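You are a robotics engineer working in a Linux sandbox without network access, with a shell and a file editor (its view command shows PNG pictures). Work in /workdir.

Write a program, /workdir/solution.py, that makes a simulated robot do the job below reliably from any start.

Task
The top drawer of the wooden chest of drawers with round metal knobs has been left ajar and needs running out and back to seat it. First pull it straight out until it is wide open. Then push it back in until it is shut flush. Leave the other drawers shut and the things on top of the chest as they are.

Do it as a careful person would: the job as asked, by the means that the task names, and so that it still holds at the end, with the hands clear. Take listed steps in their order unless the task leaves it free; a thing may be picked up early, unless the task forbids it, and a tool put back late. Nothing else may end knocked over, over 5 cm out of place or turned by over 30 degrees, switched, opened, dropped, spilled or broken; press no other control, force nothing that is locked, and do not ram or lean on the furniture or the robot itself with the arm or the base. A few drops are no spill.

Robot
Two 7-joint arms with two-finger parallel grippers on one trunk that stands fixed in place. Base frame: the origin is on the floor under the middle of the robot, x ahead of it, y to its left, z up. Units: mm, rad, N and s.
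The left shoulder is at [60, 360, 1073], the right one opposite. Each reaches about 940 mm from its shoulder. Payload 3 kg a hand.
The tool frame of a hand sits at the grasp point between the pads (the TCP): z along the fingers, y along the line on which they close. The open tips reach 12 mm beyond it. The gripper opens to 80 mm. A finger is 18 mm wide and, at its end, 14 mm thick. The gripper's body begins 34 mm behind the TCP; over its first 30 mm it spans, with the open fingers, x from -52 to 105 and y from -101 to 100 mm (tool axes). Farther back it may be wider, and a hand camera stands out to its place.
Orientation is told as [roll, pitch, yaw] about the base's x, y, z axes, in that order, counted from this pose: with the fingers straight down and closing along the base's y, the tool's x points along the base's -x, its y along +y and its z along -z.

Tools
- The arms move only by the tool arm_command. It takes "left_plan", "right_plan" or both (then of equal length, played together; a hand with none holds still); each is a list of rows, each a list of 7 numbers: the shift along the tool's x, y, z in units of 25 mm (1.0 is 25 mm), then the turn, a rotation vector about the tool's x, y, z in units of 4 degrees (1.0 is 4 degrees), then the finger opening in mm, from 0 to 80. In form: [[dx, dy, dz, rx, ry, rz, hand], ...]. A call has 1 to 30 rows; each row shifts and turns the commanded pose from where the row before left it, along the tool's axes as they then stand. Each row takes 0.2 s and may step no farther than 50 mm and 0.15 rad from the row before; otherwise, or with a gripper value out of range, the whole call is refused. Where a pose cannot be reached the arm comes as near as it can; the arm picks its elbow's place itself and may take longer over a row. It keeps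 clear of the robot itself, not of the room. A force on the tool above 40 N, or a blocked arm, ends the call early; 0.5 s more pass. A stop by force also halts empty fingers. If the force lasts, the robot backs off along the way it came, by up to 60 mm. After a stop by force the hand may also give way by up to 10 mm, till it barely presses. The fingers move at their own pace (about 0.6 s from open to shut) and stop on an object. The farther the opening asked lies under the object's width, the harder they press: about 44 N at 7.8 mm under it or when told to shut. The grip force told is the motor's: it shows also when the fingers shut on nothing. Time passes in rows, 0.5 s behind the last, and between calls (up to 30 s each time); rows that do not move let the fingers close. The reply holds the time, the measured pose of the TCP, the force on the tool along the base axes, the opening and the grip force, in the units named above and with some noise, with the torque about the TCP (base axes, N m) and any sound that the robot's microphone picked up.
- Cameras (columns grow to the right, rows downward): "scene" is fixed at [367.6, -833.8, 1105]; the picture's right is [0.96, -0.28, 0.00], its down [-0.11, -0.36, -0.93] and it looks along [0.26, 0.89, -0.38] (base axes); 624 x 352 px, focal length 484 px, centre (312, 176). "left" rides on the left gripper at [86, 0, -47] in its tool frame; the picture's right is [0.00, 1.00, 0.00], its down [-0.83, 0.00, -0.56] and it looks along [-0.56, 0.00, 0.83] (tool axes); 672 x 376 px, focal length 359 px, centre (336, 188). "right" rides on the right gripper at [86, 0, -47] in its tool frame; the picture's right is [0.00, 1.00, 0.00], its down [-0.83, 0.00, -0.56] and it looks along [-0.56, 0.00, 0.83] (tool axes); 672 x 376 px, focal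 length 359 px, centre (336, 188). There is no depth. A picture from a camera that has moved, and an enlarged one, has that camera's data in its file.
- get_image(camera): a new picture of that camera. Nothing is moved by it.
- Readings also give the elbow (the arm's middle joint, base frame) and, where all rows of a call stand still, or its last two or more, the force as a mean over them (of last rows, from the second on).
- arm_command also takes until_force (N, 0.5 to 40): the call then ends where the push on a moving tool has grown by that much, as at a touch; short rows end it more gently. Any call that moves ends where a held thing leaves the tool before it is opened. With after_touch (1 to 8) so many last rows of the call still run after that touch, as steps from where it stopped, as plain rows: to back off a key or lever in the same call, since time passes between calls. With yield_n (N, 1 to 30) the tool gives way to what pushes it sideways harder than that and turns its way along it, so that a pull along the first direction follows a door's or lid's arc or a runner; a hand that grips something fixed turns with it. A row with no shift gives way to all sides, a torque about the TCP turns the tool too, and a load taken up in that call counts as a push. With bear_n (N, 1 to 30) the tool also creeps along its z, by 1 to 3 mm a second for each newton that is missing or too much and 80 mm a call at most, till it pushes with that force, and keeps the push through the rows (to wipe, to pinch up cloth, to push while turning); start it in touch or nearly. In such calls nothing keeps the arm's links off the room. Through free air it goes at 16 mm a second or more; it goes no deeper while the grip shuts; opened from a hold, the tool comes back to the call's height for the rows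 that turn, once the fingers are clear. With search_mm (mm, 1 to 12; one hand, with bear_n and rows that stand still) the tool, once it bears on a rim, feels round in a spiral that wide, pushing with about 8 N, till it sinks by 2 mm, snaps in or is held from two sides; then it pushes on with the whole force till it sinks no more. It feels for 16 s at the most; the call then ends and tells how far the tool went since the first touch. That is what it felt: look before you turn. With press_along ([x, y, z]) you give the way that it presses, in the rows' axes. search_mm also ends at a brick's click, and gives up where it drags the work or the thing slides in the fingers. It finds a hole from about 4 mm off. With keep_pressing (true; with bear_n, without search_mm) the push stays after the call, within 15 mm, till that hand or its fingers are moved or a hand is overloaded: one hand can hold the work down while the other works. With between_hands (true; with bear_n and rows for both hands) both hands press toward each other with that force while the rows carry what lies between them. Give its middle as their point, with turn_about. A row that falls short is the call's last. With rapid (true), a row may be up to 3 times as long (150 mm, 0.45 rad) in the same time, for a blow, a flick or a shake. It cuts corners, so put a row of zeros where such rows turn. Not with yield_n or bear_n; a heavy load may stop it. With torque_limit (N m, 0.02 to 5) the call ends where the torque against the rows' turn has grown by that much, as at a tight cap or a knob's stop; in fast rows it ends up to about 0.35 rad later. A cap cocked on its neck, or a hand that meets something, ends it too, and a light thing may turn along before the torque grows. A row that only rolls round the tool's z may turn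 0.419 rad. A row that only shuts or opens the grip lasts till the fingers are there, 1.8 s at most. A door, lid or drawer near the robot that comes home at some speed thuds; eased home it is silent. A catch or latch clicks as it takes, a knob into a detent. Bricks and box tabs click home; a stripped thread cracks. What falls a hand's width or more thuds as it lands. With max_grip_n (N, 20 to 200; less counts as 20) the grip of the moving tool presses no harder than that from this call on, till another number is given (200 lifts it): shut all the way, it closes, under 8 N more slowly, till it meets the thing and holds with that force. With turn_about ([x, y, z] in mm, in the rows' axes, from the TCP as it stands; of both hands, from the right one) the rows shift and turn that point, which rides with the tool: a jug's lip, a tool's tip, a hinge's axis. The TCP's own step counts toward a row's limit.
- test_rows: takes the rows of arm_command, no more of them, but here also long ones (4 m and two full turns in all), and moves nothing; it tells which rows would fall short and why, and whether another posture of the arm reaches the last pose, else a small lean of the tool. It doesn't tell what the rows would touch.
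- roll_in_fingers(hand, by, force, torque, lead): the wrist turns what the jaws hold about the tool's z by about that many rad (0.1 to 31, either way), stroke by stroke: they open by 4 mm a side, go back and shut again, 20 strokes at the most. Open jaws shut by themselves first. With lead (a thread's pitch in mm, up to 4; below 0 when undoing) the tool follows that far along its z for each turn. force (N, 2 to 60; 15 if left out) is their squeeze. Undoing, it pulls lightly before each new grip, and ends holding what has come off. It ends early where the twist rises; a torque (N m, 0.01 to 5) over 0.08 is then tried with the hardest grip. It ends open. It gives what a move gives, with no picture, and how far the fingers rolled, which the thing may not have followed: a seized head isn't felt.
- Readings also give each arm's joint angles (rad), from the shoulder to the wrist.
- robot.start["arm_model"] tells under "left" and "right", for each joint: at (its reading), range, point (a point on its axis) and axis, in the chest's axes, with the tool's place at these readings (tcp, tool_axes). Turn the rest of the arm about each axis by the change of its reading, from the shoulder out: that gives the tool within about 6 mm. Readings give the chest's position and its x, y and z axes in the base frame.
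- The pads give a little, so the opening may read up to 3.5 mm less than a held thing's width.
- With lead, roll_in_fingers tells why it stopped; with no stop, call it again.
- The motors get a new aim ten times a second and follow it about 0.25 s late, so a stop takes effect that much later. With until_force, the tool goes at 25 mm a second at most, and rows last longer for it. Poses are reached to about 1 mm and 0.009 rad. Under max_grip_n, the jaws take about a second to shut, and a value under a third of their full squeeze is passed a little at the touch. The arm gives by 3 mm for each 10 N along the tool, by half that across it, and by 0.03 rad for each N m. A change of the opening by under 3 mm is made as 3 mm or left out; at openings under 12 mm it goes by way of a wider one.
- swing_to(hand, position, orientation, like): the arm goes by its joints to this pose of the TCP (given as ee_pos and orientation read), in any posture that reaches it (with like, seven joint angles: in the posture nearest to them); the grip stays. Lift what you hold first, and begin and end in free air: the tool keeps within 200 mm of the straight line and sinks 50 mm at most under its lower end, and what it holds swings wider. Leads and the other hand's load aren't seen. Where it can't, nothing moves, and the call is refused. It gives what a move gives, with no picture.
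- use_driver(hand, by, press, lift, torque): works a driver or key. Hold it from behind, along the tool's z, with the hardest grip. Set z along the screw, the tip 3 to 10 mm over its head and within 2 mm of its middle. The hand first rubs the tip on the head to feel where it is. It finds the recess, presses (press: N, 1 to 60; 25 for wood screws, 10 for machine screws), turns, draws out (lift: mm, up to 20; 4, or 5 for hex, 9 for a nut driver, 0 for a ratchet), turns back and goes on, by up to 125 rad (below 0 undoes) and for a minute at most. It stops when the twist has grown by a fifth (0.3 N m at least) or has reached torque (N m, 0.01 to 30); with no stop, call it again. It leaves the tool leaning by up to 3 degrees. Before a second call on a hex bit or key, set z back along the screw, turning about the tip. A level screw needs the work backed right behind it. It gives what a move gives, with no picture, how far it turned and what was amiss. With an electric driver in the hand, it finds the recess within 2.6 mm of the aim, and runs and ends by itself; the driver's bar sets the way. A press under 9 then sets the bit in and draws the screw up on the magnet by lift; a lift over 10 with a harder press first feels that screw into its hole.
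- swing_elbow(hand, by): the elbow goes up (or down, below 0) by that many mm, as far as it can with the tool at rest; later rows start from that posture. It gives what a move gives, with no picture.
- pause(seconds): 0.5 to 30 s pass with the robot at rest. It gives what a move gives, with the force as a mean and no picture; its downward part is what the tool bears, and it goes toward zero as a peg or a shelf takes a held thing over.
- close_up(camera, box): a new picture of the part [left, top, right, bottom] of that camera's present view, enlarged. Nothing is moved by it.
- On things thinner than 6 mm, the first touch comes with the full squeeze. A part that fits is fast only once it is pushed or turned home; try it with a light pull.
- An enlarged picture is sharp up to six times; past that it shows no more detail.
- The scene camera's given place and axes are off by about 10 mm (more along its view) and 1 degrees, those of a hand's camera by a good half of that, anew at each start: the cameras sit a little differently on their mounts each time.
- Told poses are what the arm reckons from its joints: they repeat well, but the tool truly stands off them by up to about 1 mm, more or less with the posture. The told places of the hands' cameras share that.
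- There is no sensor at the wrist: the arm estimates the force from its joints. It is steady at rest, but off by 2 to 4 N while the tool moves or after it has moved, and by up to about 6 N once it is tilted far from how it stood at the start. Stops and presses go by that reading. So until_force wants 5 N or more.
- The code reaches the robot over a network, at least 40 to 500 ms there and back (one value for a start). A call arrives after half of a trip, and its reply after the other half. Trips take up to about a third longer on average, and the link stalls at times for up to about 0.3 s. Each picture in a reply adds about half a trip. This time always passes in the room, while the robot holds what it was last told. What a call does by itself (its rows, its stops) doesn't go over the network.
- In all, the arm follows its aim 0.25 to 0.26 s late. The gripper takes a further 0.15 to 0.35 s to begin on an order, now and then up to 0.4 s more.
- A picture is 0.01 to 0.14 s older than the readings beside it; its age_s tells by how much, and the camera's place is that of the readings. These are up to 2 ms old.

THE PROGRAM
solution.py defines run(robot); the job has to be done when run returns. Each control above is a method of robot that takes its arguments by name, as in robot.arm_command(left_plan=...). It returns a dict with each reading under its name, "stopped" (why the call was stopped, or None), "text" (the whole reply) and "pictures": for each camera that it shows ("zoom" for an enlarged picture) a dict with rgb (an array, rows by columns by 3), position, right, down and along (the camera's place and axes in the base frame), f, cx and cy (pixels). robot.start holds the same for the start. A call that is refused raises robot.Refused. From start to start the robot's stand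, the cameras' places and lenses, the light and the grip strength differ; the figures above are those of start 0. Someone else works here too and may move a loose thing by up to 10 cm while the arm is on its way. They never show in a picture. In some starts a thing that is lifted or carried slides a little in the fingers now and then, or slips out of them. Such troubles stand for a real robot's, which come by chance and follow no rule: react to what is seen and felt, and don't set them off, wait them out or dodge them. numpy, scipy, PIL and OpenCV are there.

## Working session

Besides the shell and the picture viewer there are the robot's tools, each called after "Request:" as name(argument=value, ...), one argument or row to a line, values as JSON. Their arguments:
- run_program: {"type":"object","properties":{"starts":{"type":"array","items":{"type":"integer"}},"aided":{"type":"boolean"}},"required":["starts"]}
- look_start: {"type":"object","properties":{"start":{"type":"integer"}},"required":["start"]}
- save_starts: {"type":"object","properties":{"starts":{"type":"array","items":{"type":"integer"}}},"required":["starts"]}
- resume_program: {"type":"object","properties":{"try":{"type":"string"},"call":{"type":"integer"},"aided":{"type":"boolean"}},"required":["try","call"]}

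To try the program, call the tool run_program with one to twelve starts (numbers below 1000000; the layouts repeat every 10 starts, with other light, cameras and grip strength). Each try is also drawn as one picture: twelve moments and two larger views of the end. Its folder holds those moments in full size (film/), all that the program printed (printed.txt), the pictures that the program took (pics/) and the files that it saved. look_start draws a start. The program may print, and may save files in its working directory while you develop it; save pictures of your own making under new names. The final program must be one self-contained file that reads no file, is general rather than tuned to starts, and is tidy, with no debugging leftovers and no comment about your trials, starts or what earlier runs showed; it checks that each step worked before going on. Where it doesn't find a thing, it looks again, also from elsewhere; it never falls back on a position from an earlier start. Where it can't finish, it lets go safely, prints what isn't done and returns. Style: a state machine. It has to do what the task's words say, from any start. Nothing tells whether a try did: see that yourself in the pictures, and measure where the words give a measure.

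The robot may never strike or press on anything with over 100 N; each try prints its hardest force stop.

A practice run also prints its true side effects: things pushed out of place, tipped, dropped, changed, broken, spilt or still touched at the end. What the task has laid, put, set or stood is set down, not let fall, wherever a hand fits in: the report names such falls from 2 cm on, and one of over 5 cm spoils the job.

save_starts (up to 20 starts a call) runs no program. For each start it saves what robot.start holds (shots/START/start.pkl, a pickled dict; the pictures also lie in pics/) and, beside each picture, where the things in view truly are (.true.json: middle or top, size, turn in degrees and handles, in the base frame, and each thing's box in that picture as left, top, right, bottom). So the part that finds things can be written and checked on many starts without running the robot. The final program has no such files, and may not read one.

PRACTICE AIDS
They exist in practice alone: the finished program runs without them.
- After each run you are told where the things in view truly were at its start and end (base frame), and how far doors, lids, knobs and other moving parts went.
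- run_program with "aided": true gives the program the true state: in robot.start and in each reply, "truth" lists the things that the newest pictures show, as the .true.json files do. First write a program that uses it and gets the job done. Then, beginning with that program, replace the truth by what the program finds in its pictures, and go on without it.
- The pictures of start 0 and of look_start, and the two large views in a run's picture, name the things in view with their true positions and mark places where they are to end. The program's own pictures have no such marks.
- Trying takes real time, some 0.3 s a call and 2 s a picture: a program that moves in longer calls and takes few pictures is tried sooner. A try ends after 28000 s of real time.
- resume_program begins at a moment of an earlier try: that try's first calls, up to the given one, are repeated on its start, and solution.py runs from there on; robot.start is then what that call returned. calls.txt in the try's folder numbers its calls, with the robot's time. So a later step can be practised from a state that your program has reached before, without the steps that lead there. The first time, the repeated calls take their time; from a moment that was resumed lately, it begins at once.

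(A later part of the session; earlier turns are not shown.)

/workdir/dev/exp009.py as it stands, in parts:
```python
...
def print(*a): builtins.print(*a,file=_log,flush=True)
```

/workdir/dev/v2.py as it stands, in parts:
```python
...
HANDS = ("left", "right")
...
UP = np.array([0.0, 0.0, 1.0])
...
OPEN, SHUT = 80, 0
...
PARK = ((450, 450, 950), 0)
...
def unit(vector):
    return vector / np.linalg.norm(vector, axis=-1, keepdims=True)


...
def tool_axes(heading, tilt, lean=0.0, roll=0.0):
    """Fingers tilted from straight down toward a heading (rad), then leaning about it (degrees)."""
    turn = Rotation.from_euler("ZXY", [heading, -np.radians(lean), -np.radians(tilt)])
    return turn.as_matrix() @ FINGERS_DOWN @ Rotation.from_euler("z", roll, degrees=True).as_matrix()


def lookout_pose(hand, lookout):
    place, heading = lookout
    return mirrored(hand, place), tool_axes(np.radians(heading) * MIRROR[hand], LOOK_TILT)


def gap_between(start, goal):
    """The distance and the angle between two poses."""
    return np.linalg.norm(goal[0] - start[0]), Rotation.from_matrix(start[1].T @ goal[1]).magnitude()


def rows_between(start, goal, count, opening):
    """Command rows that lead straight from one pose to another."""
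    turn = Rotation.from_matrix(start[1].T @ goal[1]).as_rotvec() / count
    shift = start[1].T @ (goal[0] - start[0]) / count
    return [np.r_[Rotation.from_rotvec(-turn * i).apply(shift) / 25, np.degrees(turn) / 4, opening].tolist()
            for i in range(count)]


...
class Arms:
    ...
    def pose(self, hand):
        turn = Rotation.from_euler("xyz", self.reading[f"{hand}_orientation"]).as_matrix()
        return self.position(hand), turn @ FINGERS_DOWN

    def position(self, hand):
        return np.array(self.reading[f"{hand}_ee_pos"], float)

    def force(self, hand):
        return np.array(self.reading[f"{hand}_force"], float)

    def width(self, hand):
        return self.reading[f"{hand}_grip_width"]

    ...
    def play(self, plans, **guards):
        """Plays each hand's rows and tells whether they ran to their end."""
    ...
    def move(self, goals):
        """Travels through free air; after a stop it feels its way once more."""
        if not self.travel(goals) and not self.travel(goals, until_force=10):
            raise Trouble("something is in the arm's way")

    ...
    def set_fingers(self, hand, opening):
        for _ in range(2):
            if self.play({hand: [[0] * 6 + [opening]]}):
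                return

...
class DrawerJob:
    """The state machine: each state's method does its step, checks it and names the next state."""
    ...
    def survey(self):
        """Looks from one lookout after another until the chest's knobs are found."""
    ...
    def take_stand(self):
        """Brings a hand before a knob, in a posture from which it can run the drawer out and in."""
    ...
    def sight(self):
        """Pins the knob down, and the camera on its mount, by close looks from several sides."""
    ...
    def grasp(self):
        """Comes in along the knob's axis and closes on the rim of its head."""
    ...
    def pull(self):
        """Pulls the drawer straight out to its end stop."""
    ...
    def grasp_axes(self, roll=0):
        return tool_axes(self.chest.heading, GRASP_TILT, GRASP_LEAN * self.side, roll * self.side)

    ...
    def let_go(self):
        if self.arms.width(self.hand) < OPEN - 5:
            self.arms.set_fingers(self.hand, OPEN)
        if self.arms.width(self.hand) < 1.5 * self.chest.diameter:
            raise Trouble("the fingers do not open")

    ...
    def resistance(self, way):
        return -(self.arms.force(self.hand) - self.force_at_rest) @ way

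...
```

```bash
cd /workdir && for s in 56 57 51; do echo == $s; awk '/^grasp/{p=1} /^pull/{print; p=0} p' runs/014_start$s/log.txt | cut -c1-130; done; for s in 50 52 53 54 55 58 59; do echo == $s $(awk '/^grasp/{p=1} /^pull/{p=0} p' runs/014_start$s/log.txt | tail -9 | grep -o 'F=\[[^]]*\]' | cut -c1-9); done
```

```text
== 56
grasp -> PULL t=32.7 knob=[693.2 -47.5 698.2] hd=-0.01 open=49.6 d=33.1 right 1 rest=[ 0.4  0.  -1.1] grip=20.0 q=[1.246, 1.354, -
drag 2 [698.3 -46.7 697.7] F=[ 5.   3.3 -1.2] w=34.4  
drag 2 [698.2 -46.7 697.7] F=[12.   5.6 -1.3] w=34.4  
drag 2 [696.4 -46.9 697.8] F=[13.6  4.5 -1.7] w=34.4  
drag 2 [694.7 -46.9 697.8] F=[14.5  4.5 -1.8] w=34.4  
drag 2 [692.7 -46.8 697.8] F=[14.3  4.2 -1.8] w=34.4  
drag 2 [691.2 -46.9 697.7] F=[15.   4.8 -1.8] w=34.4  
try_drawer limit=36.0 res=14.6 None open=56.7
drag 50 [640.  -46.7 697.5] F=[12.6  3.8 -1.4] w=34.4  
drag 50 [589.1 -46.8 697.8] F=[12.5  4.3 -2.3] w=34.4  
drag 50 [538.2 -46.8 697.8] F=[14.1  5.2 -1.8] w=34.4  
drag 50 [487.9 -46.7 697.7] F=[12.7  6.8 -0.9] w=34.4  
drag 50 [435.9 -46.6 697.6] F=[12.5  5.6 -1.3] w=34.4  
drag 50 [401.8 -47.1 697.2] F=[-8.7 -0.2 -1.6] w=34.2 stopped in row 15 (right hand): the force on the tool changed by as much as 
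drag 2 [401.8 -47.1 697.2] F=[-2.6  0.8 -1.6] w=34.2  
drag 2 [401.8 -47.1 697.2] F=[ 4.   3.8 -1.6] w=34.2  
drag 2 [401.8 -47.1 697.2] F=[ 9.2  4.2 -1.7] w=34.2  
drag 2 [401.7 -47.1 697.2] F=[13.   6.6 -1.8] w=34.2  
drag 2 [399.3 -47.2 697. ] F=[13.2  5.8 -1.3] w=34.4  
drag 2 [397.6 -47.3 696.8] F=[14.   5.9 -0.9] w=34.4  
drag 2 [396.  -47.2 697. ] F=[14.3  5.4 -1.2] w=34.4  
drag 2 [394.2 -47.3 696.7] F=[14.1  4.3 -1.7] w=34.4  
try_drawer limit=20.1 res=13.7 Ending.END_STOP open=346.1
pull -> PUSH t=75.6 knob=[396.7 -47.5 698.2] hd=-0.01 open=346.1 d=33.1 right 1 rest=[ 0.4  0.  -1.1] grip=19.6 q=[2.049, 1.168, -
== 57
grasp -> PULL t=30.4 knob=[643.8  53.1 698.6] hd=-0.02 open=49.4 d=31.0 left 1 rest=[-1.5 -0.6  0.8] grip=23.4 q=[1.384, 1.318, -0
drag 2 [648.5  52.1 698.4] F=[ 4.6 -5.3  0.2] w=34.2  
drag 2 [648.5  52.1 698.4] F=[10.4 -5.8  0.2] w=34.2  
drag 2 [648.4  52.1 698.4] F=[13.4 -6.7  0.2] w=34.2  
drag 2 [646.2  52.2 698.5] F=[14.6 -5.9 -0.4] w=34.2  
drag 2 [644.7  52.1 698.5] F=[13.2 -7.3 -0.2] w=34.2  
drag 2 [642.3  51.9 698.5] F=[13.  -6.5 -0.9] w=34.2  
drag 2 [640.2  52.3 698.3] F=[14.9 -7.8 -1.2] w=34.2  
try_drawer limit=36.0 res=16.4 None open=57.7
drag 50 [590.1  51.8 698.3] F=[16.9 -6.   0.2] w=34.2  
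drag 50 [538.6  51.8 698.4] F=[16.9 -7.5  0. ] w=34.2  
drag 50 [488.   51.9 698.5] F=[14.7 -7.3  0.2] w=34.2  
drag 50 [437.4  51.8 698.5] F=[15.9 -6.3  0.6] w=34.2  
drag 50 [386.   52.  698.6] F=[15.4 -9.5 -0.4] w=34.2  
drag 50 [349.6  52.  698.7] F=[-7.3 -1.1  0.4] w=34.2 stopped in row 16 (left hand): the force on the tool changed by as much as w
drag 2 [349.6  52.  698.7] F=[-1.  -3.1  0.4] w=34.2  
drag 2 [349.6  52.  698.7] F=[ 4.9 -5.1  0.4] w=34.2  
drag 2 [349.6  52.  698.7] F=[10.4 -4.7  0.3] w=34.2  
drag 2 [349.5  52.  698.7] F=[16.  -7.1  0.3] w=34.2  
drag 2 [348.5  51.9 698.6] F=[19.6 -9.3 -0.4] w=34.2  
drag 2 [346.9  51.9 698.7] F=[20.1 -9.2 -1.8] w=34.2  
drag 2 [345.4  51.9 698.6] F=[20.5 -9.6 -0.7] w=34.2  
drag 2 [343.1  52.  698.5] F=[19.9 -9.9 -1.5] w=34.2  
drag 2 [340.8  51.9 698.4] F=[19.  -9.4 -0.3] w=34.2  
try_drawer limit=24.9 res=20.5 Ending.END_STOP open=348.3
pull -> PUSH t=73.4 knob=[344.9  53.2 698.6] hd=-0.02 open=348.3 d=31.0 left 1 rest=[-1.5 -0.6  0.8] grip=23.9 q=[2.173, 1.107, -0
== 51
grasp -> PULL t=31.2 knob=[643.3  53.  698.2] hd=-0.05 open=49.4 d=31.6 left 1 rest=[1.2 1.6 1.2] grip=24.4 q=[1.395, 1.332, -0.88
drag 2 [648.6  52.8 697.5] F=[ 8.  -1.4  1.5] w=34.2  
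drag 2 [648.5  52.8 697.5] F=[13.8 -2.6  1.6] w=34.2  
drag 2 [647.3  52.8 697.2] F=[15.5 -3.   1.3] w=34.2  
drag 2 [646.   52.9 697.2] F=[15.7 -3.8  1.3] w=34.2  
drag 2 [643.7  52.9 697.5] F=[16.2 -3.9  1. ] w=34.2  
drag 2 [641.8  52.9 697.6] F=[16.8 -2.7  1.2] w=34.2  
drag 2 [638.9  53.1 697.7] F=[15.9 -4.3  1. ] w=34.2  
try_drawer limit=36.0 res=14.7 None open=59.1
drag 50 [615.6  52.7 697.6] F=[-4.   0.2  1.3] w=34.2 stopped in row 10 (left hand): the force on the tool changed by as much as w
drag 2 [615.6  52.7 697.6] F=[ 2.3 -3.   1.3] w=34.2  
drag 2 [615.6  52.7 697.6] F=[ 8.4 -4.7  1.3] w=34.2  
drag 2 [615.6  52.7 697.6] F=[13.7 -5.2  1.3] w=34.2  
drag 2 [615.5  52.7 697.6] F=[16.6 -5.7  1.3] w=34.2  
drag 2 [612.8  52.8 697.7] F=[16.7 -6.7  1.5] w=34.2  
drag 2 [611.3  52.8 697.4] F=[17.4 -6.9  1.3] w=34.2  
drag 2 [608.4  52.9 697.3] F=[16.3 -6.1  0.9] w=34.2  
try_drawer limit=22.7 res=15.1 None open=89.6
drag 50 [559.1  52.8 697.7] F=[17.5 -3.1  0.3] w=34.2  
drag 50 [508.5  52.9 697.8] F=[17.1 -5.4 -1.4] w=34.2  
drag 50 [458.2  52.8 697.8] F=[16.8 -4.5  1.6] w=34.2  
drag 50 [408.1  52.7 697.7] F=[17.2 -3.6 -2.9] w=34.2  
drag 50 [357.4  52.9 698.1] F=[17.6 -3.9 -1.4] w=34.2  
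drag 50 [353.5  52.8 698. ] F=[2.9 0.1 1.1] w=34.2 stopped in row 3 (left hand): the force on the tool changed by as much as was a
drag 2 [353.5  52.8 698. ] F=[ 7.6 -1.7 -2.1] w=34.2  
drag 2 [353.5  52.8 698. ] F=[14.3 -4.5 -2.5] w=34.2  
drag 2 [353.5  52.8 698. ] F=[19.7 -5.5 -2.5] w=34.2  
drag 2 [353.   52.6 698.2] F=[23.2 -6.5 -2.5] w=34.2  
drag 2 [351.   52.5 698.6] F=[22.3 -6.8 -1.7] w=34.2  
drag 2 [348.5  52.2 698.9] F=[23.7 -9.  -2.6] w=34.2  
drag 2 [347.1  52.3 699. ] F=[23.3 -8.6  1.2] w=34.2  
drag 2 [344.8  51.9 699.1] F=[23.3 -8.   1.2] w=34.2  
try_drawer limit=24.4 res=22.1 Ending.END_STOP open=344.5
pull -> PUSH t=81.5 knob=[348.2  53.2 698.2] hd=-0.05 open=344.5 d=31.6 left 1 rest=[1.2 1.6 1.2] grip=23.8 q=[2.175, 1.119, -0.85
== 50 F=[15. F=[15.7 F=[14. 1 F=[ 1.4 F=[ 8.7 F=[14.1 F=[20.8 1 F=[22.7 1
== 52 F=[16.3 F=[1.2 6. F=[6.3 7. F=[13.2 F=[19.4 F=[23.9 1 F=[30.5 1
== 53 F=[15.8 F=[ 0.2 - F=[ 6.7 F=[11. F=[19. F=[22.6 F=[29.7 1
== 54 F=[16.4 F=[16.4 F=[14.9 F=[ 3.9 - F=[ 9.9 F=[14.2 F=[20.2 F=[25.3
== 55 F=[15.3 F=[15. F=[-1.7 - F=[ 5.9 F=[12.4 F=[16. F=[21.7 F=[28.6
== 58 F=[15.3 F=[14.2 F=[13. F=[-0.4 F=[6.8 5. F=[13.4 F=[18.5 F=[25.
== 59 F=[16.1 F=[16.9 F=[14.7 F=[ 1.8 F=[ 7.9 F=[11.5 F=[20.4 F=[23.9
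```

```bash
cd /workdir && cat dev/exp009.py | head -80; cat runs/009_start25/log.txt 2>/dev/null | head -50 | cut -c1-160; cat runs/009_start25/printed.txt | head -60 | cut -c1-160
```

```text
import itertools
from dataclasses import dataclass, replace

import cv2
import numpy as np
from scipy.optimize import least_squares
from scipy.spatial.transform import Rotation

HANDS = ("left", "right")
UP = np.array([0.0, 0.0, 1.0])


def unit(vector):
    return vector / np.linalg.norm(vector, axis=-1, keepdims=True)


class View:
    """A hand camera's picture, reduced to how wood-coloured each pixel is."""

    def __init__(self, hand, picture):
        self.hand = hand
        self.position = np.array(picture["position"], float)
        self.axes = np.array([picture[key] for key in ("right", "down", "along")], float).T
        self.focal = float(picture["f"])
        self.centre = np.array([picture["cx"], picture["cy"]], float) - 0.5
        rgb = cv2.GaussianBlur(np.asarray(picture["rgb"], np.float32), (0, 0), 1.0) + 4
        self.warmth = np.log(rgb[..., 0] / rgb[..., 1])

    def placed(self, mount):
        """The camera's true place and axes, given its mount's shift and turn."""
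        return self.position + self.axes @ mount[:3], self.axes @ Rotation.from_rotvec(mount[3:]).as_matrix()

    def pixels(self, points, mount):
        position, axes = self.placed(mount)
        local = (points - position) @ axes
        return self.centre + self.focal * local[..., :2] / np.maximum(local[..., 2:], 1.0)

    def rays(self, pixels):
        return unit(np.c_[(pixels - self.centre) / self.focal, np.ones(len(pixels))]) @ self.axes.T


def metal_spots(view):
    """Roundish grey spots surrounded by wood, as (ray, angular size), the largest first."""
    coded = np.clip(view.warmth * 200 + 80, 0, 255).astype(np.uint8)
    wood = (cv2.medianBlur(coded, 91).astype(np.float32) - 80) / 200
    grey = (wood - view.warmth > 0.08).astype(np.uint8)
    grey = cv2.morphologyEx(grey, cv2.MORPH_OPEN, np.ones((3, 3), np.uint8))
    count, labels, stats, _ = cv2.connectedComponentsWithStats(grey)
    height, width = grey.shape
    spots = []
    for label in sorted(range(1, count), key=lambda i: -stats[i, cv2.CC_STAT_AREA]):
        left, top, wide, high, area = stats[label]
        if area < 20 or min(left, top, width - left - wide, height - top - high) < 1:
            continue
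        box = np.s_[max(top - 6, 0):top + high + 6, max(left - 6, 0):left + wide + 6]
        inside = (labels[box] == label).astype(np.uint8)
        ring = cv2.dilate(inside, np.ones((11, 11), np.uint8)) > cv2.dilate(inside, np.ones((5, 5), np.uint8))
        around = view.warmth[box][ring]
        if around.size == 0 or np.median(around) < 0.1 or np.mean(np.abs(around - np.median(around)) < 0.06) < 0.7:
            continue
        rows, columns = np.nonzero(inside)
        rays = view.rays(np.c_[columns + box[1].start, rows + box[0].start])
        ray = unit(rays.mean(axis=0))
        minor, major = 4 * np.sqrt(np.abs(np.linalg.eigvalsh(np.cov(rays.T))[1:]))
        is_stem = any(np.linalg.norm(ray - other) < 1.2 * size for other, size in spots)
        if major < 2.5 * minor and not is_stem:
            spots.append((ray, major))
    return spots


def meeting_point(origins, rays):
    across = np.eye(3) - rays[:, :, None] * rays[:, None, :]
    return np.linalg.solve(across.sum(axis=0), np.einsum("nij,nj->i", across, origins))


def triangulate_knobs(views):
    """Places and diameters of the knob-sized spots on which several views agree."""
    spots = [(index, view.position, *spot) for index, view in enumerate(views) for spot in metal_spots(view)]
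    if not spots:
        return []
STAGE [0.241, 0.133, 0.264, 2.351, -0.368, 0.459, 0.812]
SWING [1.847, 1.253, -0.958, 2.36, -0.01, -0.023, 1.098] None 16.8
   q [1.646, 1.347, -0.93, 2.131, -0.023, 0.005, 1.058]
   q [1.6, 1.091, -0.983, 2.084, -0.487, 0.169, 0.244]
   q [1.527, 1.23, -0.986, 1.943, -0.024, 0.164, 0.885]
   q [1.503, 1.384, -0.927, 1.972, 0.019, 0.026, 0.965]
EST err [-1.6  1.3  1.8] -0.04078581264490775 49.966516009367076 42 [np.float64(1.1952), np.float64(1.2348), np.float64(-5.8196), np.float64(-0.0053), np.float6
AT now 50.0 rel -1.1 F -0.5 5.1 0.3 w 80.1 g 0.1 q [1.33, 1.44, -0.92, 1.76, 0.0, 0.07, 0.92] 
GRIP 3 0 now 50.0 rel -1.3 F -0.7 5.6 0.1 w 34.1 g 23.8 q [1.33, 1.44, -0.92, 1.76, 0.0, 0.07, 0.92] 
    now 58.3 rel -1.2 F 19.7 2.7 1.9 w 34.1 g 24.0 q  
    now 108.7 rel -0.9 F 19.6 1.6 1.5 w 34.1 g 24.0 q  
    now 159.0 rel -0.9 F 18.8 3.2 1.6 w 34.1 g 23.9 q  
    now 209.3 rel -0.8 F 18.0 3.1 0.2 w 34.1 g 24.1 q  
    now 259.8 rel -0.7 F 18.9 4.2 0.2 w 34.1 g 23.9 q  
    now 310.8 rel -0.7 F 19.3 3.9 0.6 w 34.1 g 24.0 q  
    now 343.0 rel 0.3 F 1.2 5.9 -1.3 w 34.1 g 23.6 q  stopped in row 15 (right hand): the force on the tool changed by as mu
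VIEW now 343.0 rel 43.7 F 1.9 3.7 0.0 w 80.1 g 0.1 q [2.37, 1.06, -1.04, 2.58, 0.1, 0.27, 1.16] 
[0.3 0.2 0.1]
AT now 343.0 rel -1.1 F 0.9 5.1 0.2 w 80.1 g 0.2 q [2.09, 1.25, -0.86, 2.5, -0.0, 0.02, 1.32] 
GRIP 3 0 now 343.0 rel -0.9 F 0.9 6.0 0.4 w 34.1 g 23.9 q [2.09, 1.25, -0.86, 2.5, -0.0, 0.02, 1.32] 
    now 343.0 rel -0.9 F 7.3 5.2 0.4 w 34.1 g 24.2 q  
    now 343.0 rel -0.9 F 13.8 4.5 0.6 w 34.1 g 24.3 q  
    now 343.0 rel -0.5 F 22.1 2.4 1.6 w 34.3 g 24.1 q  
    now 343.0 rel 1.8 F 22.4 1.8 2.2 w 34.3 g 23.6 q  
    now 343.0 rel 4.5 F 23.0 2.2 2.3 w 34.3 g 23.9 q  
    now 343.0 rel 6.9 F 23.6 2.6 0.6 w 34.3 g 24.3 q  
AT now 343.0 rel -5.0 F 0.1 4.2 -0.9 w 80.1 g 0.1 q [2.09, 1.24, -0.87, 2.5, 0.0, 0.04, 1.29] 
GRIP 6 8 now 343.0 rel -4.9 F 2.2 7.3 -0.0 w 34.1 g 24.1 q [2.09, 1.24, -0.87, 2.5, 0.0, 0.04, 1.3] 
    now 343.0 rel -4.9 F 10.2 6.0 -0.4 w 34.1 g 24.0 q  
    now 343.0 rel -4.8 F 16.2 5.4 -0.6 w 34.1 g 24.1 q  
    now 343.0 rel -3.6 F 21.2 3.7 1.0 w 34.1 g 24.8 q  
    now 343.0 rel -1.9 F 23.3 4.1 0.9 w 34.1 g 24.5 q  
    now 343.0 rel 0.8 F 22.4 4.1 2.5 w 34.1 g 24.6 q  
    now 343.0 rel 3.9 F 23.4 3.4 1.4 w 34.1 g 24.0 q  
AT now 343.0 rel -4.3 F 0.8 2.9 -0.3 w 80.1 g 0.0 q [2.1, 1.23, -0.88, 2.5, 0.01, 0.05, 1.28] 
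GRIP 6 12 now 343.0 rel -4.2 F 0.3 4.8 0.8 w 33.9 g 23.5 q [2.1, 1.24, -0.88, 2.5, 0.01, 0.04, 1.28] 
    now 343.0 rel -4.2 F 8.1 5.6 3.0 w 33.9 g 23.8 q  
    now 343.0 rel -4.1 F 15.2 6.0 3.1 w 33.9 g 24.2 q  
    now 343.0 rel -4.0 F 23.1 3.5 4.0 w 33.9 g 24.1 q  
    now 343.0 rel -1.8 F 22.6 4.2 1.9 w 34.1 g 24.4 q  
    now 343.0 rel 1.1 F 23.0 6.1 2.7 w 34.1 g 23.8 q  
    now 343.0 rel 3.7 F 22.5 6.1 3.0 w 34.1 g 23.8 q  
AT now 343.0 rel -1.3 F 0.5 3.5 0.8 w 79.9 g 0.0 q [2.1, 1.23, -0.87, 2.5, 0.03, 0.05, 1.27] 
GRIP 3 12 now 343.0 rel -1.4 F 1.1 5.0 0.8 w 33.9 g 24.3 q [2.11, 1.23, -0.87, 2.5, 0.03, 0.06, 1.27] 
    now 343.0 rel -1.3 F 9.3 4.2 0.5 w 33.9 g 23.7 q  
    now 343.0 rel -1.2 F 15.9 2.7 0.5 w 33.9 g 23.9 q  
    now 343.0 rel -0.3 F 22.2 2.0 1.1 w 34.1 g 24.2 q  
    now 343.0 rel 1.4 F 21.9 3.2 1.2 w 34.1 g 23.9 q  
    now 343.0 rel 4.1 F 22.9 3.9 4.8 w 33.9 g 23.3 q  
    now 343.0 rel 7.0 F 23.2 4.1 5.0 w 33.9 g 24.5 q  
```

```bash
cd /workdir && cat > dev/exp015.py <<'EOF'


def run(robot):
    log = open("log.txt", "w")
    np.set_printoptions(precision=1, suppress=True, linewidth=200)
    job = DrawerJob(robot)
    job.survey()
    arms, chest = job.arms, job.chest
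    hand, column, side = job.stands[0]
    job.hand, job.column, job.side = hand, column, side
    handles = [np.array(t["handles"]) for t in robot.start["truth"] if t["name"] == "top chest drawer"][0]
    knob = handles[np.linalg.norm(handles - job.knob(), axis=1).argmin()]
    print("knob", knob, "est", job.knob(), chest.heights, chest.diameter, file=log)
    arms.move({h: lookout_pose(h, PARK) for h in HANDS})

    def go(goal, step=20, **guards):
        p = arms.pose(hand)
        d, a = gap_between(p, goal)
        return arms.play({hand: rows_between(p, goal, int(max(d / step, a / 0.1)) + 1, SHUT) + [[0] * 6 + [SHUT]]}, **guards)

    for tilt, offsets in ((0, (25, 33, 45, 50, 54, 58, 62, 66, 70, 80)), (25, (40, 46, 50, 54, 58, 62, 66, 70, 74, 78, 82, 86))):
        axes = tool_axes(chest.heading, tilt)
        go((knob + UP * 190, axes))
        for behind in offsets:
            tip = knob - chest.out * behind + UP * 50
            goal = tip - axes[:, 2] * 12
            go((goal - axes[:, 2] * 70, axes))
            ok = go((goal, axes), step=4, until_force=7)
            d = arms.position(hand) + axes[:, 2] * 12 - knob
            print(f"tilt {tilt} aim behind {behind}: tip behind {-d @ chest.out:.1f} up {d[2]:.1f} F {arms.force(hand)} {ok} q {arms.reading[hand + '_joint angles']}", file=log, flush=True)
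            if behind in (58, 62):
                robot.get_image(camera=hand)
            go((arms.position(hand) - axes[:, 2] * 70 * (1 if ok else 0.6), axes))
            go((goal - axes[:, 2] * 70, axes))
EOF
cat dev/v2.py dev/exp015.py > solution.py
```

```text
(no output)
```

Request:
run_program(
  starts=[41],
  aided=true,
)

```text
start 41: the program ran to its end; ended at 150 s after 101 calls; force stops 1, the hardest at 40 N; side effects: none; picture: runs/015_start41/film.png
truly, at the start (base frame, mm): top chest drawer middle [817.0, -200.0, 679.0], slid to 50.0 (shut 0.0, open 343.0); tumbler middle [838.0, -600.0, 846.0], turned 0.0 degrees
truly, at the end (base frame, mm): top chest drawer middle [818.0, -200.0, 679.0], slid to 49.0 (shut 0.0, open 343.0); index card middle [808.0, -50.0, 800.0], turned -90.0 degrees; kitchen scale middle [878.0, 180.0, 809.0], turned -90.0 degrees; tape measure middle [878.0, 50.0, 686.0], turned 20.0 degrees; rubber stamp middle [1038.0, 0.0, 839.0], turned -90.0 degrees; ink pad middle [1018.0, -120.0, 808.0], turned -90.0 degrees; kitchen timer middle [1078.0, 200.0, 817.0], turned -90.0 degrees; dial middle [1078.0, 200.0, 848.0], turned to 0.0 degrees (shut 0.0, open 355.0); tumbler middle [838.0, -600.0, 846.0], turned 0.0 degrees; second chest drawer middle [866.0, -200.0, 514.0], slid to 0.0 (shut 0.0, open 343.0); microfibre cloth middle [865.0, -367.0, 803.0], its own corners [[732.0, -240.0, 803.0], [737.0, -490.0, 803.0], [989.0, -488.0, 803.0], [985.0, -239.0, 804.0]], 100% lying open
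truly, parts that move: top chest drawer slides from 0 (shut) to 343 (open) mm: 50 at the start, 48.8 to 50 on the way, 49 at the end; kitchen scale tare button slides from 0 (shut) to 2 (open) mm: -0 at the start, -0 to -0 on the way, -0 at the end; dial turns from 0 (shut) to 355 (open) degrees: 0 at the start, 0 to 0 on the way, 0 at the end; second chest drawer slides from 0 (shut) to 343 (open) mm: 0 at the start, 0 to 0 on the way, 0 at the end
```

```bash
cd /workdir && cat runs/015_start41/log.txt | cut -c1-170; ls runs/015_start41/pics | grep png; python3 -c "
from PIL import Image
import glob
fs=sorted(glob.glob('runs/015_start41/film/*.png')); ps=sorted(glob.glob('runs/015_start41/pics/*left.png'))
m=Image.new('RGB',(1312,400)); m.paste(Image.open(fs[9]).convert('RGB'),(0,0)); m.paste(Image.open(ps[-1]).convert('RGB'),(640,0)); m.save('/tmp/m.png')"
```

```text
knob [646.  53. 698.] est [644.6  56.6 694.4] [694.4 531.8 353.6] 30.947267579698586
tilt 0 aim behind 25: tip behind 25.5 up 76.7 F [-2.1  0.2 -0.8] False q [0.4, 0.806, 0.075, 1.63, -0.077, 0.71, 0.508]
tilt 0 aim behind 33: tip behind 32.4 up 76.7 F [-3.4 -0.3 -0.5] False q [0.398, 0.819, 0.072, 1.609, -0.077, 0.709, 0.503]
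tilt 0 aim behind 45: tip behind 45.1 up 76.5 F [-1.8  0.1 -0.6] False q [0.393, 0.855, 0.07, 1.539, -0.072, 0.752, 0.49]
tilt 0 aim behind 50: tip behind 50.5 up 76.6 F [-1.5  0.8 -0.1] False q [0.393, 0.869, 0.068, 1.51, -0.07, 0.766, 0.485]
tilt 0 aim behind 54: tip behind 53.3 up 102.0 F [-1.   1.   1.4] False q [0.394, 0.826, 0.066, 1.515, -0.07, 0.801, 0.487]
tilt 0 aim behind 58: tip behind 58.7 up 102.2 F [-1.9 -0.6 -1.6] False q [0.393, 0.84, 0.065, 1.492, -0.068, 0.808, 0.483]
tilt 0 aim behind 62: tip behind 61.8 up 102.3 F [-1.8  0.3 -0.2] False q [0.391, 0.85, 0.065, 1.471, -0.066, 0.826, 0.476]
tilt 0 aim behind 66: tip behind 65.8 up 101.9 F [-1.5  0.3  0.6] False q [0.387, 0.86, 0.065, 1.449, -0.063, 0.836, 0.473]
tilt 0 aim behind 70: tip behind 70.2 up 102.2 F [-1.2  0.1  0.7] False q [0.387, 0.874, 0.065, 1.424, -0.061, 0.846, 0.469]
tilt 0 aim behind 80: tip behind 81.0 up 102.1 F [-2.   1.4  1.4] False q [0.384, 0.906, 0.063, 1.365, -0.059, 0.873, 0.461]
tilt 25 aim behind 40: tip behind 27.5 up 78.0 F [-4.4  1.2  0.9] False q [0.693, 0.759, -0.255, 1.908, -0.389, 0.122, 0.913]
tilt 25 aim behind 46: tip behind 32.6 up 80.3 F [-1.3  0.1  1. ] False q [0.686, 0.763, -0.25, 1.894, -0.379, 0.129, 0.899]
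tilt 25 aim behind 50: tip behind 36.8 up 80.4 F [-2.4  0.9  2.2] False q [0.681, 0.77, -0.248, 1.88, -0.367, 0.133, 0.892]
tilt 25 aim behind 54: tip behind 39.6 up 80.4 F [-1.9 -0.4 -0.2] False q [0.668, 0.771, -0.236, 1.869, -0.356, 0.145, 0.873]
tilt 25 aim behind 58: tip behind 44.6 up 80.2 F [-1.6  0.   1.6] False q [0.663, 0.782, -0.234, 1.854, -0.349, 0.143, 0.859]
tilt 25 aim behind 62: tip behind 48.7 up 80.5 F [-2.2  0.3  0.6] False q [0.663, 0.791, -0.236, 1.838, -0.337, 0.15, 0.857]
tilt 25 aim behind 66: tip behind 61.7 up 60.2 F [-2.6 -0.4  1.2] False q [0.646, 0.862, -0.229, 1.763, -0.321, 0.159, 0.84]
tilt 25 aim behind 70: tip behind 54.2 up 81.7 F [-3.9  0.3  0.7] False q [0.656, 0.798, -0.232, 1.82, -0.319, 0.164, 0.831]
tilt 25 aim behind 74: tip behind 54.1 up 93.3 F [-1.5 -1.8  0.5] False q [0.66, 0.771, -0.234, 1.829, -0.312, 0.183, 0.822]
tilt 25 aim behind 78: tip behind 55.4 up 99.0 F [-1.7  0.8  1.8] False q [0.648, 0.759, -0.222, 1.833, -0.305, 0.187, 0.801]
tilt 25 aim behind 82: tip behind 57.9 up 100.1 F [-2.5 -0.2  1.4] False q [0.649, 0.761, -0.223, 1.82, -0.297, 0.201, 0.798]
tilt 25 aim behind 86: tip behind 61.6 up 101.9 F [-3.7  0.7  0.6] False q [0.641, 0.764, -0.215, 1.808, -0.291, 0.208, 0.78]
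000_left.png
000_right.png
000_scene.png
002_left.png
003_right.png
006_left.png
007_right.png
039_left.png
045_left.png
087_left.png
093_left.png
```

View /tmp/m.png

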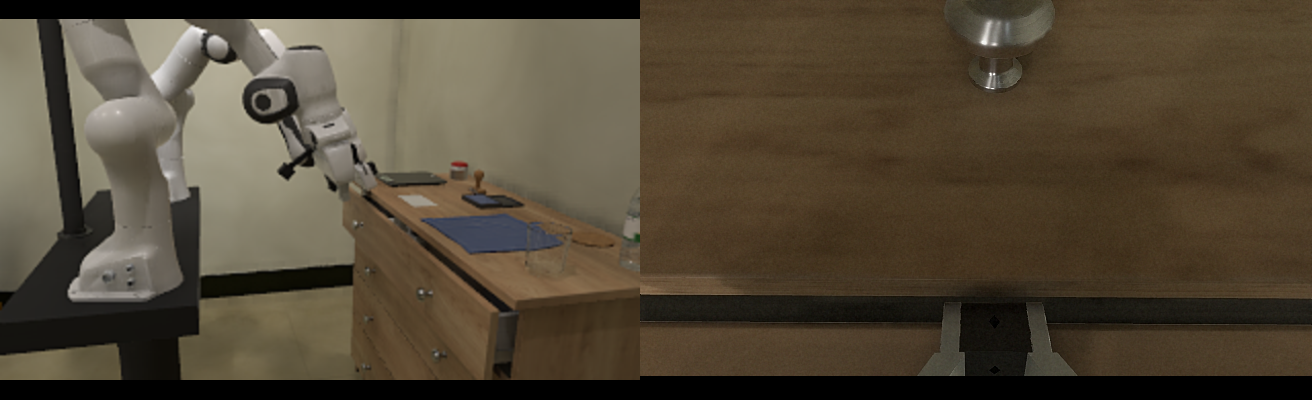

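```bash
cd /workdir && cat > dev/exp016.py <<'EOF'


def run(robot):
    log = open("log.txt", "w")
    np.set_printoptions(precision=1, suppress=True, linewidth=200)
    job = DrawerJob(robot)
    job.survey(); job.take_stand(); job.sight()
    arms, hand = job.arms, job.hand
    axes, out = job.grasp_axes(), job.chest.out
    radial = unit(-axes[:, 2] - out * (-axes[:, 2] @ out))
    across = np.cross(out, radial)

    def truth():
        t = [t for t in arms.reading.get("truth") or [] if t["name"] == "top chest drawer"]
        if not t:
            return None, None
        h = np.array(t[0]["handles"])
        return t[0]["now"], h[np.linalg.norm(h - arms.position(hand), axis=1).argmin()]

    def show(tag):
        now, k = truth()
        d = arms.position(hand) - k if k is not None else np.full(3, np.nan)
        f = arms.force(hand) - job.force_at_rest
        print(f"{tag:10s} now {now} rel out {d @ out:.1f} up {d @ radial:.1f} acr {d @ across:.1f} F pull {-f @ out:.1f} up {f @ radial:.1f} acr {f @ across:.1f} w {arms.width(hand)} g {arms.reading[hand + '_gripper_force']} {(arms.reading['stopped'] or '')[30:70]}", file=log, flush=True)

    def go(place, opening, step=20, **guards):
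        p = arms.pose(hand)
        d, a = gap_between(p, (place, axes))
        return arms.play({hand: rows_between(p, (place, axes), int(max(d / step, a / 0.1)) + 1, opening)}, **guards)

    def fork(opening):
        k = truth()[1]
        k = k + (job.knob() - k) - out * ((job.knob() - k) @ out)
        go(k + out * 15 + radial * 38, 50)
        go(k + out * 15 + radial * 38, opening)
        job.force_at_rest = arms.force(hand)
        show(f"above {opening}")
        go(k - out * 16 + radial * 38, opening, step=2, until_force=6)
        show("face")
        go(arms.position(hand) + out * 1.0 - radial * 28, opening, step=2, until_force=6)
        show("seat")
        robot.get_image(camera=hand)

    def leave():
        go(arms.position(hand), 50)
        go(arms.position(hand) + out * 30 + radial * 20, 50)

    go(job.knob() + out * 35, OPEN)
    fork(22)
    for i in range(5):
        go(arms.position(hand) + out * 2, 22, step=1)
        show("  load")
    for i in range(8):
        ok = go(arms.position(hand) + out * 50, 22, step=2.5, until_force=6)
        show("  stroke")
        if truth()[0] > 342:
            break
        if not ok:
            for i in range(6):
                go(arms.position(hand) + out * 2, 22, step=1)
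            show("  load")
    leave()
    for opening in (16, 22, 28):
        fork(opening)
        for i in range(12):
            go(arms.position(hand) + out * 2, opening, step=1)
            show("  load")
            if job.resistance(out) > 31:
                break
        leave()
EOF
cat dev/v2.py dev/exp016.py > solution.py
```

```text
(no output)
```

Request:
run_program(
  starts=[42,56],
  aided=true,
)

```text
start 42: the program ran to its end; ended at 170 s after 104 calls; force stops 0; side effects: none; picture: runs/016_start42/film.png
truly, at the start (base frame, mm): top chest drawer middle [867.0, -350.0, 679.0], slid to 50.0 (shut 0.0, open 343.0); kitchen scale middle [928.0, 30.0, 809.0], turned -90.0 degrees; index card middle [858.0, -200.0, 800.0], turned -90.0 degrees; microfibre cloth middle [915.0, -517.0, 803.0], its own corners [[782.0, -390.0, 803.0], [787.0, -640.0, 803.0], [1039.0, -638.0, 803.0], [1035.0, -389.0, 804.0]], 100% lying open; tape measure middle [927.0, -100.0, 686.0], turned 20.0 degrees
truly, at the end (base frame, mm): top chest drawer middle [848.0, -350.0, 679.0], slid to 68.7 (shut 0.0, open 343.0); tape measure middle [908.0, -100.0, 686.0], turned 20.0 degrees; kitchen scale middle [928.0, 30.0, 809.0], turned -90.0 degrees; second chest drawer middle [916.0, -350.0, 514.0], slid to 0.0 (shut 0.0, open 343.0)
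truly, parts that move: top chest drawer slides from 0 (shut) to 343 (open) mm: 50 at the start, 49.8 to 68.7 on the way, 68.7 at the end; kitchen scale tare button slides from 0 (shut) to 2 (open) mm: -0 at the start, -0 to -0 on the way, -0 at the end; second chest drawer slides from 0 (shut) to 343 (open) mm: 0 at the start, 0 to 0 on the way, 0 at the end

start 56: the program ran to its end; ended at 167 s after 104 calls; force stops 0; side effects: none; picture: runs/016_start56/film.png
truly, at the start (base frame, mm): top chest drawer middle [867.0, -300.0, 679.0], slid to 50.0 (shut 0.0, open 343.0); kitchen scale middle [928.0, 80.0, 809.0], turned -90.0 degrees; index card middle [858.0, -150.0, 800.0], turned -90.0 degrees
truly, at the end (base frame, mm): top chest drawer middle [849.0, -300.0, 679.0], slid to 67.5 (shut 0.0, open 343.0); kitchen scale tare button middle [842.0, 25.0, 819.0], slid to -0.0 (shut 0.0, open 2.0); index card middle [858.0, -150.0, 800.0], turned -90.0 degrees; tape measure middle [910.0, -50.0, 686.0], turned 20.0 degrees; kitchen scale middle [928.0, 80.0, 809.0], turned -90.0 degrees; second chest drawer middle [916.0, -300.0, 514.0], slid to 0.0 (shut 0.0, open 343.0)
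truly, parts that move: top chest drawer slides from 0 (shut) to 343 (open) mm: 50 at the start, 50 to 67.5 on the way, 67.5 at the end; kitchen scale tare button slides from 0 (shut) to 2 (open) mm: -0 at the start, -0 to -0 on the way, -0 at the end; second chest drawer slides from 0 (shut) to 343 (open) mm: 0 at the start, 0 to 0 on the way, 0 at the end
```

```bash
cd /workdir; cat runs/016_start42/log.txt | cut -c1-150; echo; head -20 runs/016_start56/log.txt | cut -c1-150; ls runs/016_start42/pics | grep png
```

```text
above 22   now 50.0 rel out 15.1 up 38.4 acr -1.1 F pull 0.0 up 0.0 acr 0.0 w 22.1 g 0.0 
face       now 49.9 rel out -8.9 up 37.6 acr -0.5 F pull -1.4 up 1.2 acr -0.3 w 22.1 g 0.2 : the force on the tool changed by as mu
seat       now 49.8 rel out -8.3 up 23.5 acr -0.3 F pull 2.2 up 0.8 acr 0.7 w 22.1 g 0.0  the force on the tool changed by as muc
  load     now 49.8 rel out -7.3 up 24.4 acr -0.3 F pull 3.7 up 1.3 acr 1.6 w 22.3 g 1.3 
  load     now 49.9 rel out -5.8 up 25.1 acr 0.3 F pull 5.9 up 2.5 acr 2.1 w 22.5 g 0.9 
  load     now 50.0 rel out -4.7 up 26.7 acr 0.2 F pull 15.8 up 1.4 acr 8.3 w 21.0 g 9.2 
  load     now 50.1 rel out 0.2 up 27.2 acr 0.3 F pull 2.9 up 7.7 acr 0.9 w 23.3 g 2.8 
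  load     now 50.1 rel out 1.2 up 27.4 acr 0.5 F pull 2.9 up 7.7 acr -0.4 w 22.7 g 1.3 
  stroke   now 50.1 rel out 3.5 up 27.5 acr 0.0 F pull 1.2 up 0.6 acr 0.3 w 22.3 g 0.8  the force on the tool changed by as muc
  load     now 50.1 rel out 15.8 up 27.0 acr 0.2 F pull 2.5 up -0.2 acr 0.4 w 22.3 g 0.1 
  stroke   now 50.1 rel out 65.8 up 27.8 acr -0.3 F pull 2.3 up 0.6 acr 2.7 w 22.3 g 0.1 
  stroke   now 50.1 rel out 116.5 up 27.7 acr -0.4 F pull 1.9 up -0.4 acr 0.8 w 22.3 g 0.0 
  stroke   now 50.1 rel out 167.0 up 28.0 acr 0.1 F pull 2.0 up 0.6 acr 0.5 w 22.3 g 0.1 
  stroke   now 50.1 rel out 217.1 up 28.1 acr 0.2 F pull 1.4 up 1.3 acr 1.7 w 22.3 g 0.1 
  stroke   now 50.1 rel out 268.0 up 27.8 acr -0.4 F pull 2.5 up 0.7 acr 0.5 w 22.3 g 0.1 
  stroke   now 50.1 rel out 318.3 up 27.6 acr 0.2 F pull 1.7 up -0.6 acr 0.4 w 22.3 g 0.1 
  stroke   now 50.1 rel out 369.5 up 27.8 acr 0.2 F pull 1.2 up 0.9 acr 0.0 w 22.3 g 0.0 
above 16   now 50.1 rel out 15.2 up 37.5 acr -0.8 F pull 0.0 up 0.0 acr 0.0 w 16.2 g 0.1 
face       now 50.1 rel out -8.9 up 38.4 acr -0.5 F pull -2.1 up 0.4 acr -0.1 w 16.2 g 0.1 : the force on the tool changed by as mu
seat       now 50.1 rel out -8.8 up 24.5 acr -0.9 F pull -0.6 up 0.4 acr -0.8 w 16.2 g 0.1 : the force on the tool changed by as mu
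  load     now 50.1 rel out -7.6 up 25.6 acr -1.2 F pull 4.1 up 2.8 acr -0.1 w 16.2 g 0.1 
  load     now 50.1 rel out -7.1 up 26.1 acr -1.0 F pull 7.5 up 4.3 acr 0.3 w 16.4 g 0.7 
  load     now 50.2 rel out -5.9 up 27.3 acr -0.7 F pull 9.1 up 4.8 acr 1.6 w 16.6 g 1.3 
  load     now 50.3 rel out -4.9 up 28.1 acr -0.5 F pull 12.5 up 6.3 acr 1.8 w 16.6 g 1.1 
  load     now 50.8 rel out -3.9 up 29.3 acr -0.2 F pull 15.8 up 8.3 acr 2.4 w 16.8 g 1.8 
  load     now 51.1 rel out 2.3 up 29.4 acr 0.5 F pull 3.1 up 8.0 acr 0.9 w 16.6 g 0.8 
  load     now 51.1 rel out 5.0 up 29.5 acr 0.7 F pull 3.0 up 7.6 acr 1.2 w 16.6 g 0.9 
  load     now 51.1 rel out 6.3 up 29.5 acr 0.4 F pull 3.0 up 7.3 acr 1.4 w 16.6 g 1.4 
  load     now 51.1 rel out 8.8 up 29.3 acr 0.5 F pull 4.7 up 7.1 acr 1.2 w 16.6 g 0.9 
  load     now 51.1 rel out 12.7 up 26.7 acr -0.2 F pull -1.6 up 4.7 acr -1.1 w 16.4 g 0.7 
  load     now 51.1 rel out 14.3 up 25.4 acr -0.6 F pull -1.0 up 2.2 acr -1.5 w 16.2 g 0.0 
  load     now 51.1 rel out 16.2 up 24.1 acr -1.0 F pull 0.0 up -0.6 acr -1.4 w 16.2 g 0.1 
above 22   now 51.1 rel out 14.9 up 38.1 acr -0.3 F pull 0.0 up 0.0 acr 0.0 w 22.3 g 0.0 
face       now 51.1 rel out -8.9 up 38.2 acr -0.7 F pull 0.3 up 0.4 acr 0.1 w 22.3 g 0.0 : the force on the tool changed by as mu
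seat       now 51.0 rel out -8.6 up 22.4 acr -0.1 F pull 2.4 up 1.0 acr 0.6 w 22.3 g 0.1 : the force on the tool changed by as mu
  load     now 51.0 rel out -7.7 up 23.1 acr 0.4 F pull 5.8 up 2.4 acr 1.9 w 22.7 g 1.3 
  load     now 51.1 rel out -6.9 up 25.3 acr 0.4 F pull 10.2 up 5.0 acr 4.2 w 17.6 g 2.7 
  load     now 51.1 rel out -5.6 up 24.8 acr 0.4 F pull 13.5 up 4.6 acr 4.8 w 22.7 g 2.9 
  load     now 51.4 rel out -4.4 up 27.0 acr 0.5 F pull 17.1 up 8.3 acr 5.2 w 19.9 g 8.9 
  load     now 51.6 rel out 0.5 up 28.5 acr 0.6 F pull 7.1 up 10.8 acr 3.5 w 19.7 g 4.9 
  load     now 51.6 rel out 2.2 up 28.4 acr 0.7 F pull 7.7 up 9.8 acr 3.4 w 19.9 g 5.0 
  load     now 51.7 rel out 4.4 up 28.2 acr 0.7 F pull 5.5 up 10.3 acr 1.7 w 20.4 g 7.9 
  load     now 51.7 rel out 7.3 up 28.4 acr 0.4 F pull 2.6 up 10.9 acr 1.1 w 20.2 g 7.8 
  load     now 51.7 rel out 11.5 up 24.9 acr 0.4 F pull -22.1 up 26.2 acr -7.6 w 22.5 g 0.0 
  load     now 51.6 rel out 12.6 up 23.7 acr 0.3 F pull -0.5 up 3.5 acr 2.3 w 22.9 g 0.8 
  load     now 51.6 rel out 13.9 up 22.7 acr -0.1 F pull 0.2 up 1.5 acr 2.6 w 22.7 g 1.5 
  load     now 51.6 rel out 16.1 up 22.0 acr -1.1 F pull 1.3 up -0.6 acr 0.9 w 22.5 g 0.1 
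above 28   now 51.6 rel out 15.0 up 37.7 acr -0.4 F pull 0.0 up 0.0 acr 0.0 w 28.3 g 0.0 
face       now 51.5 rel out -8.5 up 37.5 acr 0.1 F pull -0.3 up -0.8 acr 0.7 w 28.3 g 0.0 : the force on the tool changed by as mu
seat       now 51.4 rel out -8.5 up 18.9 acr 0.5 F pull 3.5 up 3.5 acr -0.1 w 27.5 g 14.1 : the force on the tool changed by as mu
  load     now 51.5 rel out -7.7 up 20.7 acr 0.4 F pull 6.8 up 2.2 acr 4.2 w 25.6 g 4.2 
  load     now 51.5 rel out -7.1 up 19.7 acr -0.1 F pull 9.4 up 1.3 acr 4.7 w 29.2 g 1.3 
  load     now 51.6 rel out -8.1 up 19.7 acr -0.2 F pull 16.6 up 0.5 acr 6.2 w 29.4 g 2.2 
  load     now 53.9 rel out -7.7 up 19.7 acr -0.3 F pull 17.6 up 1.1 acr 5.9 w 29.4 g 2.1 
  load     now 55.8 rel out -7.8 up 19.8 acr -0.3 F pull 17.4 up 1.0 acr 6.3 w 29.4 g 2.5 
  load     now 58.1 rel out -7.6 up 20.0 acr 0.0 F pull 16.9 up 1.1 acr 5.9 w 29.4 g 2.1 
  load     now 60.0 rel out -4.7 up 20.9 acr 0.8 F pull 11.1 up 2.5 acr 5.8 w 30.2 g 17.8 
  load     now 60.1 rel out -4.7 up 21.5 acr 0.9 F pull 15.5 up 4.7 acr 5.4 w 29.6 g 16.9 
  load     now 61.3 rel out -4.5 up 21.3 acr 0.7 F pull 18.4 up 4.1 acr 5.6 w 29.6 g 15.5 
  load     now 63.7 rel out -5.1 up 21.4 acr 0.5 F pull 18.5 up 3.8 acr 6.0 w 29.6 g 15.5 
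  load     now 65.8 rel out -4.9 up 21.4 acr 0.6 F pull 18.6 up 3.8 acr 5.4 w 29.6 g 16.5 
  load     now 68.2 rel out -4.4 up 21.5 acr 0.6 F pull 18.3 up 4.0 acr 5.7 w 29.6 g 15.3 

above 22   now 50.0 rel out 15.5 up 38.8 acr -0.5 F pull 0.0 up 0.0 acr 0.0 w 22.1 g 0.2 
face       now 50.0 rel out -8.9 up 38.5 acr -1.2 F pull -0.3 up 0.4 acr 0.5 w 22.1 g 0.0 : the force on the tool changed by as mu
seat       now 50.0 rel out -8.7 up 22.8 acr -0.0 F pull 0.9 up -0.2 acr -0.9 w 22.2 g 0.6 : the force on the tool changed by as mu
  load     now 50.0 rel out -7.7 up 24.2 acr -0.3 F pull 3.8 up 1.1 acr 0.7 w 22.5 g 0.8 
  load     now 50.0 rel out -6.6 up 24.7 acr -0.2 F pull 6.2 up 1.5 acr 2.5 w 22.9 g 1.7 
  load     now 50.1 rel out -4.9 up 25.9 acr -0.2 F pull 8.3 up 3.3 acr 3.7 w 22.9 g 1.4 
  load     now 50.3 rel out -3.6 up 26.5 acr -0.2 F pull 11.0 up 4.1 acr 3.5 w 23.6 g 3.3 
  load     now 50.6 rel out -2.5 up 26.8 acr 0.1 F pull 4.3 up 5.1 acr 1.7 w 23.7 g 3.3 
  stroke   now 50.7 rel out 2.4 up 27.6 acr 0.1 F pull -0.5 up 1.2 acr 0.0 w 22.3 g 0.5  the force on the tool changed by as muc
  load     now 50.7 rel out 13.5 up 26.8 acr -0.1 F pull 1.3 up -1.0 acr -0.3 w 22.1 g 0.2 
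  stroke   now 50.7 rel out 64.3 up 27.3 acr 0.3 F pull 0.3 up -0.3 acr 0.4 w 22.1 g 0.0 
  stroke   now 50.7 rel out 114.4 up 26.5 acr 0.2 F pull 0.3 up -0.1 acr 0.1 w 22.1 g 0.1 
  stroke   now 50.7 rel out 164.8 up 26.9 acr 0.2 F pull -0.0 up 1.0 acr 1.1 w 22.1 g 0.0 
  stroke   now 50.7 rel out 215.9 up 26.7 acr 0.3 F pull 1.1 up 1.0 acr -0.7 w 22.1 g 0.0 
  stroke   now 50.7 rel out 266.7 up 26.3 acr -0.0 F pull 0.6 up -0.7 acr -1.4 w 22.1 g 0.0 
  stroke   now 50.7 rel out 317.4 up 26.5 acr 0.2 F pull 0.1 up 0.3 acr -0.5 w 22.1 g 0.0 
  stroke   now 50.7 rel out 368.6 up 27.1 acr 0.7 F pull 0.9 up -2.3 acr -0.4 w 22.1 g 0.0 
above 16   now 50.7 rel out 15.3 up 37.9 acr -1.2 F pull 0.0 up 0.0 acr 0.0 w 16.1 g 0.1 
face       now 50.6 rel out -9.3 up 38.4 acr -0.7 F pull 1.2 up 1.2 acr 1.0 w 16.1 g 0.1 : the force on the tool changed by as mu
seat       now 50.6 rel out -9.0 up 24.7 acr -0.5 F pull 0.8 up 3.1 acr 1.8 w 16.1 g 0.4  the force on the tool changed by as muc
000_left.png
000_right.png
000_scene.png
002_left.png
003_right.png
006_left.png
007_right.png
011_right.png
015_right.png
018_right.png
020_right.png
023_right.png
031_right.png
066_right.png
089_right.png
111_right.png
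```

```bash
cd /workdir && python3 - <<'EOF'
s=open('dev/exp016.py').read()
s=s[:s.index("    def fork(opening):")]
s+='''    job.grasp(); job.pull(); job.let_go()
    robot.get_image(camera=hand)
    for cap, up in ((200, 14), (200, 16), (200, 18), (20, 16), (20, 18), (20, 20)):
        k = truth()[1]
        k = k + (job.knob() - k) - out * ((job.knob() - k) @ out)
        go(k + out * 15 + radial * up, OPEN)
        job.force_at_rest = arms.force(hand)
        go(k - out * 16 + radial * up, OPEN, step=2, until_force=6)
        show(f"FACE {cap} {up}")
        arms.play({hand: [[0] * 6 + [SHUT]]}, max_grip_n=cap)
        show("shut")
        for i in range(9):
            go(arms.position(hand) + out * 2, SHUT, step=1)
            show("  load")
            if job.resistance(out) > 31:
                break
        arms.set_fingers(hand, OPEN)
        go(arms.position(hand) + out * 10, OPEN)
'''
open('dev/exp017.py','w').write(s)
EOF
cat dev/v2.py dev/exp017.py > solution.py
```

```text
(no output)
```

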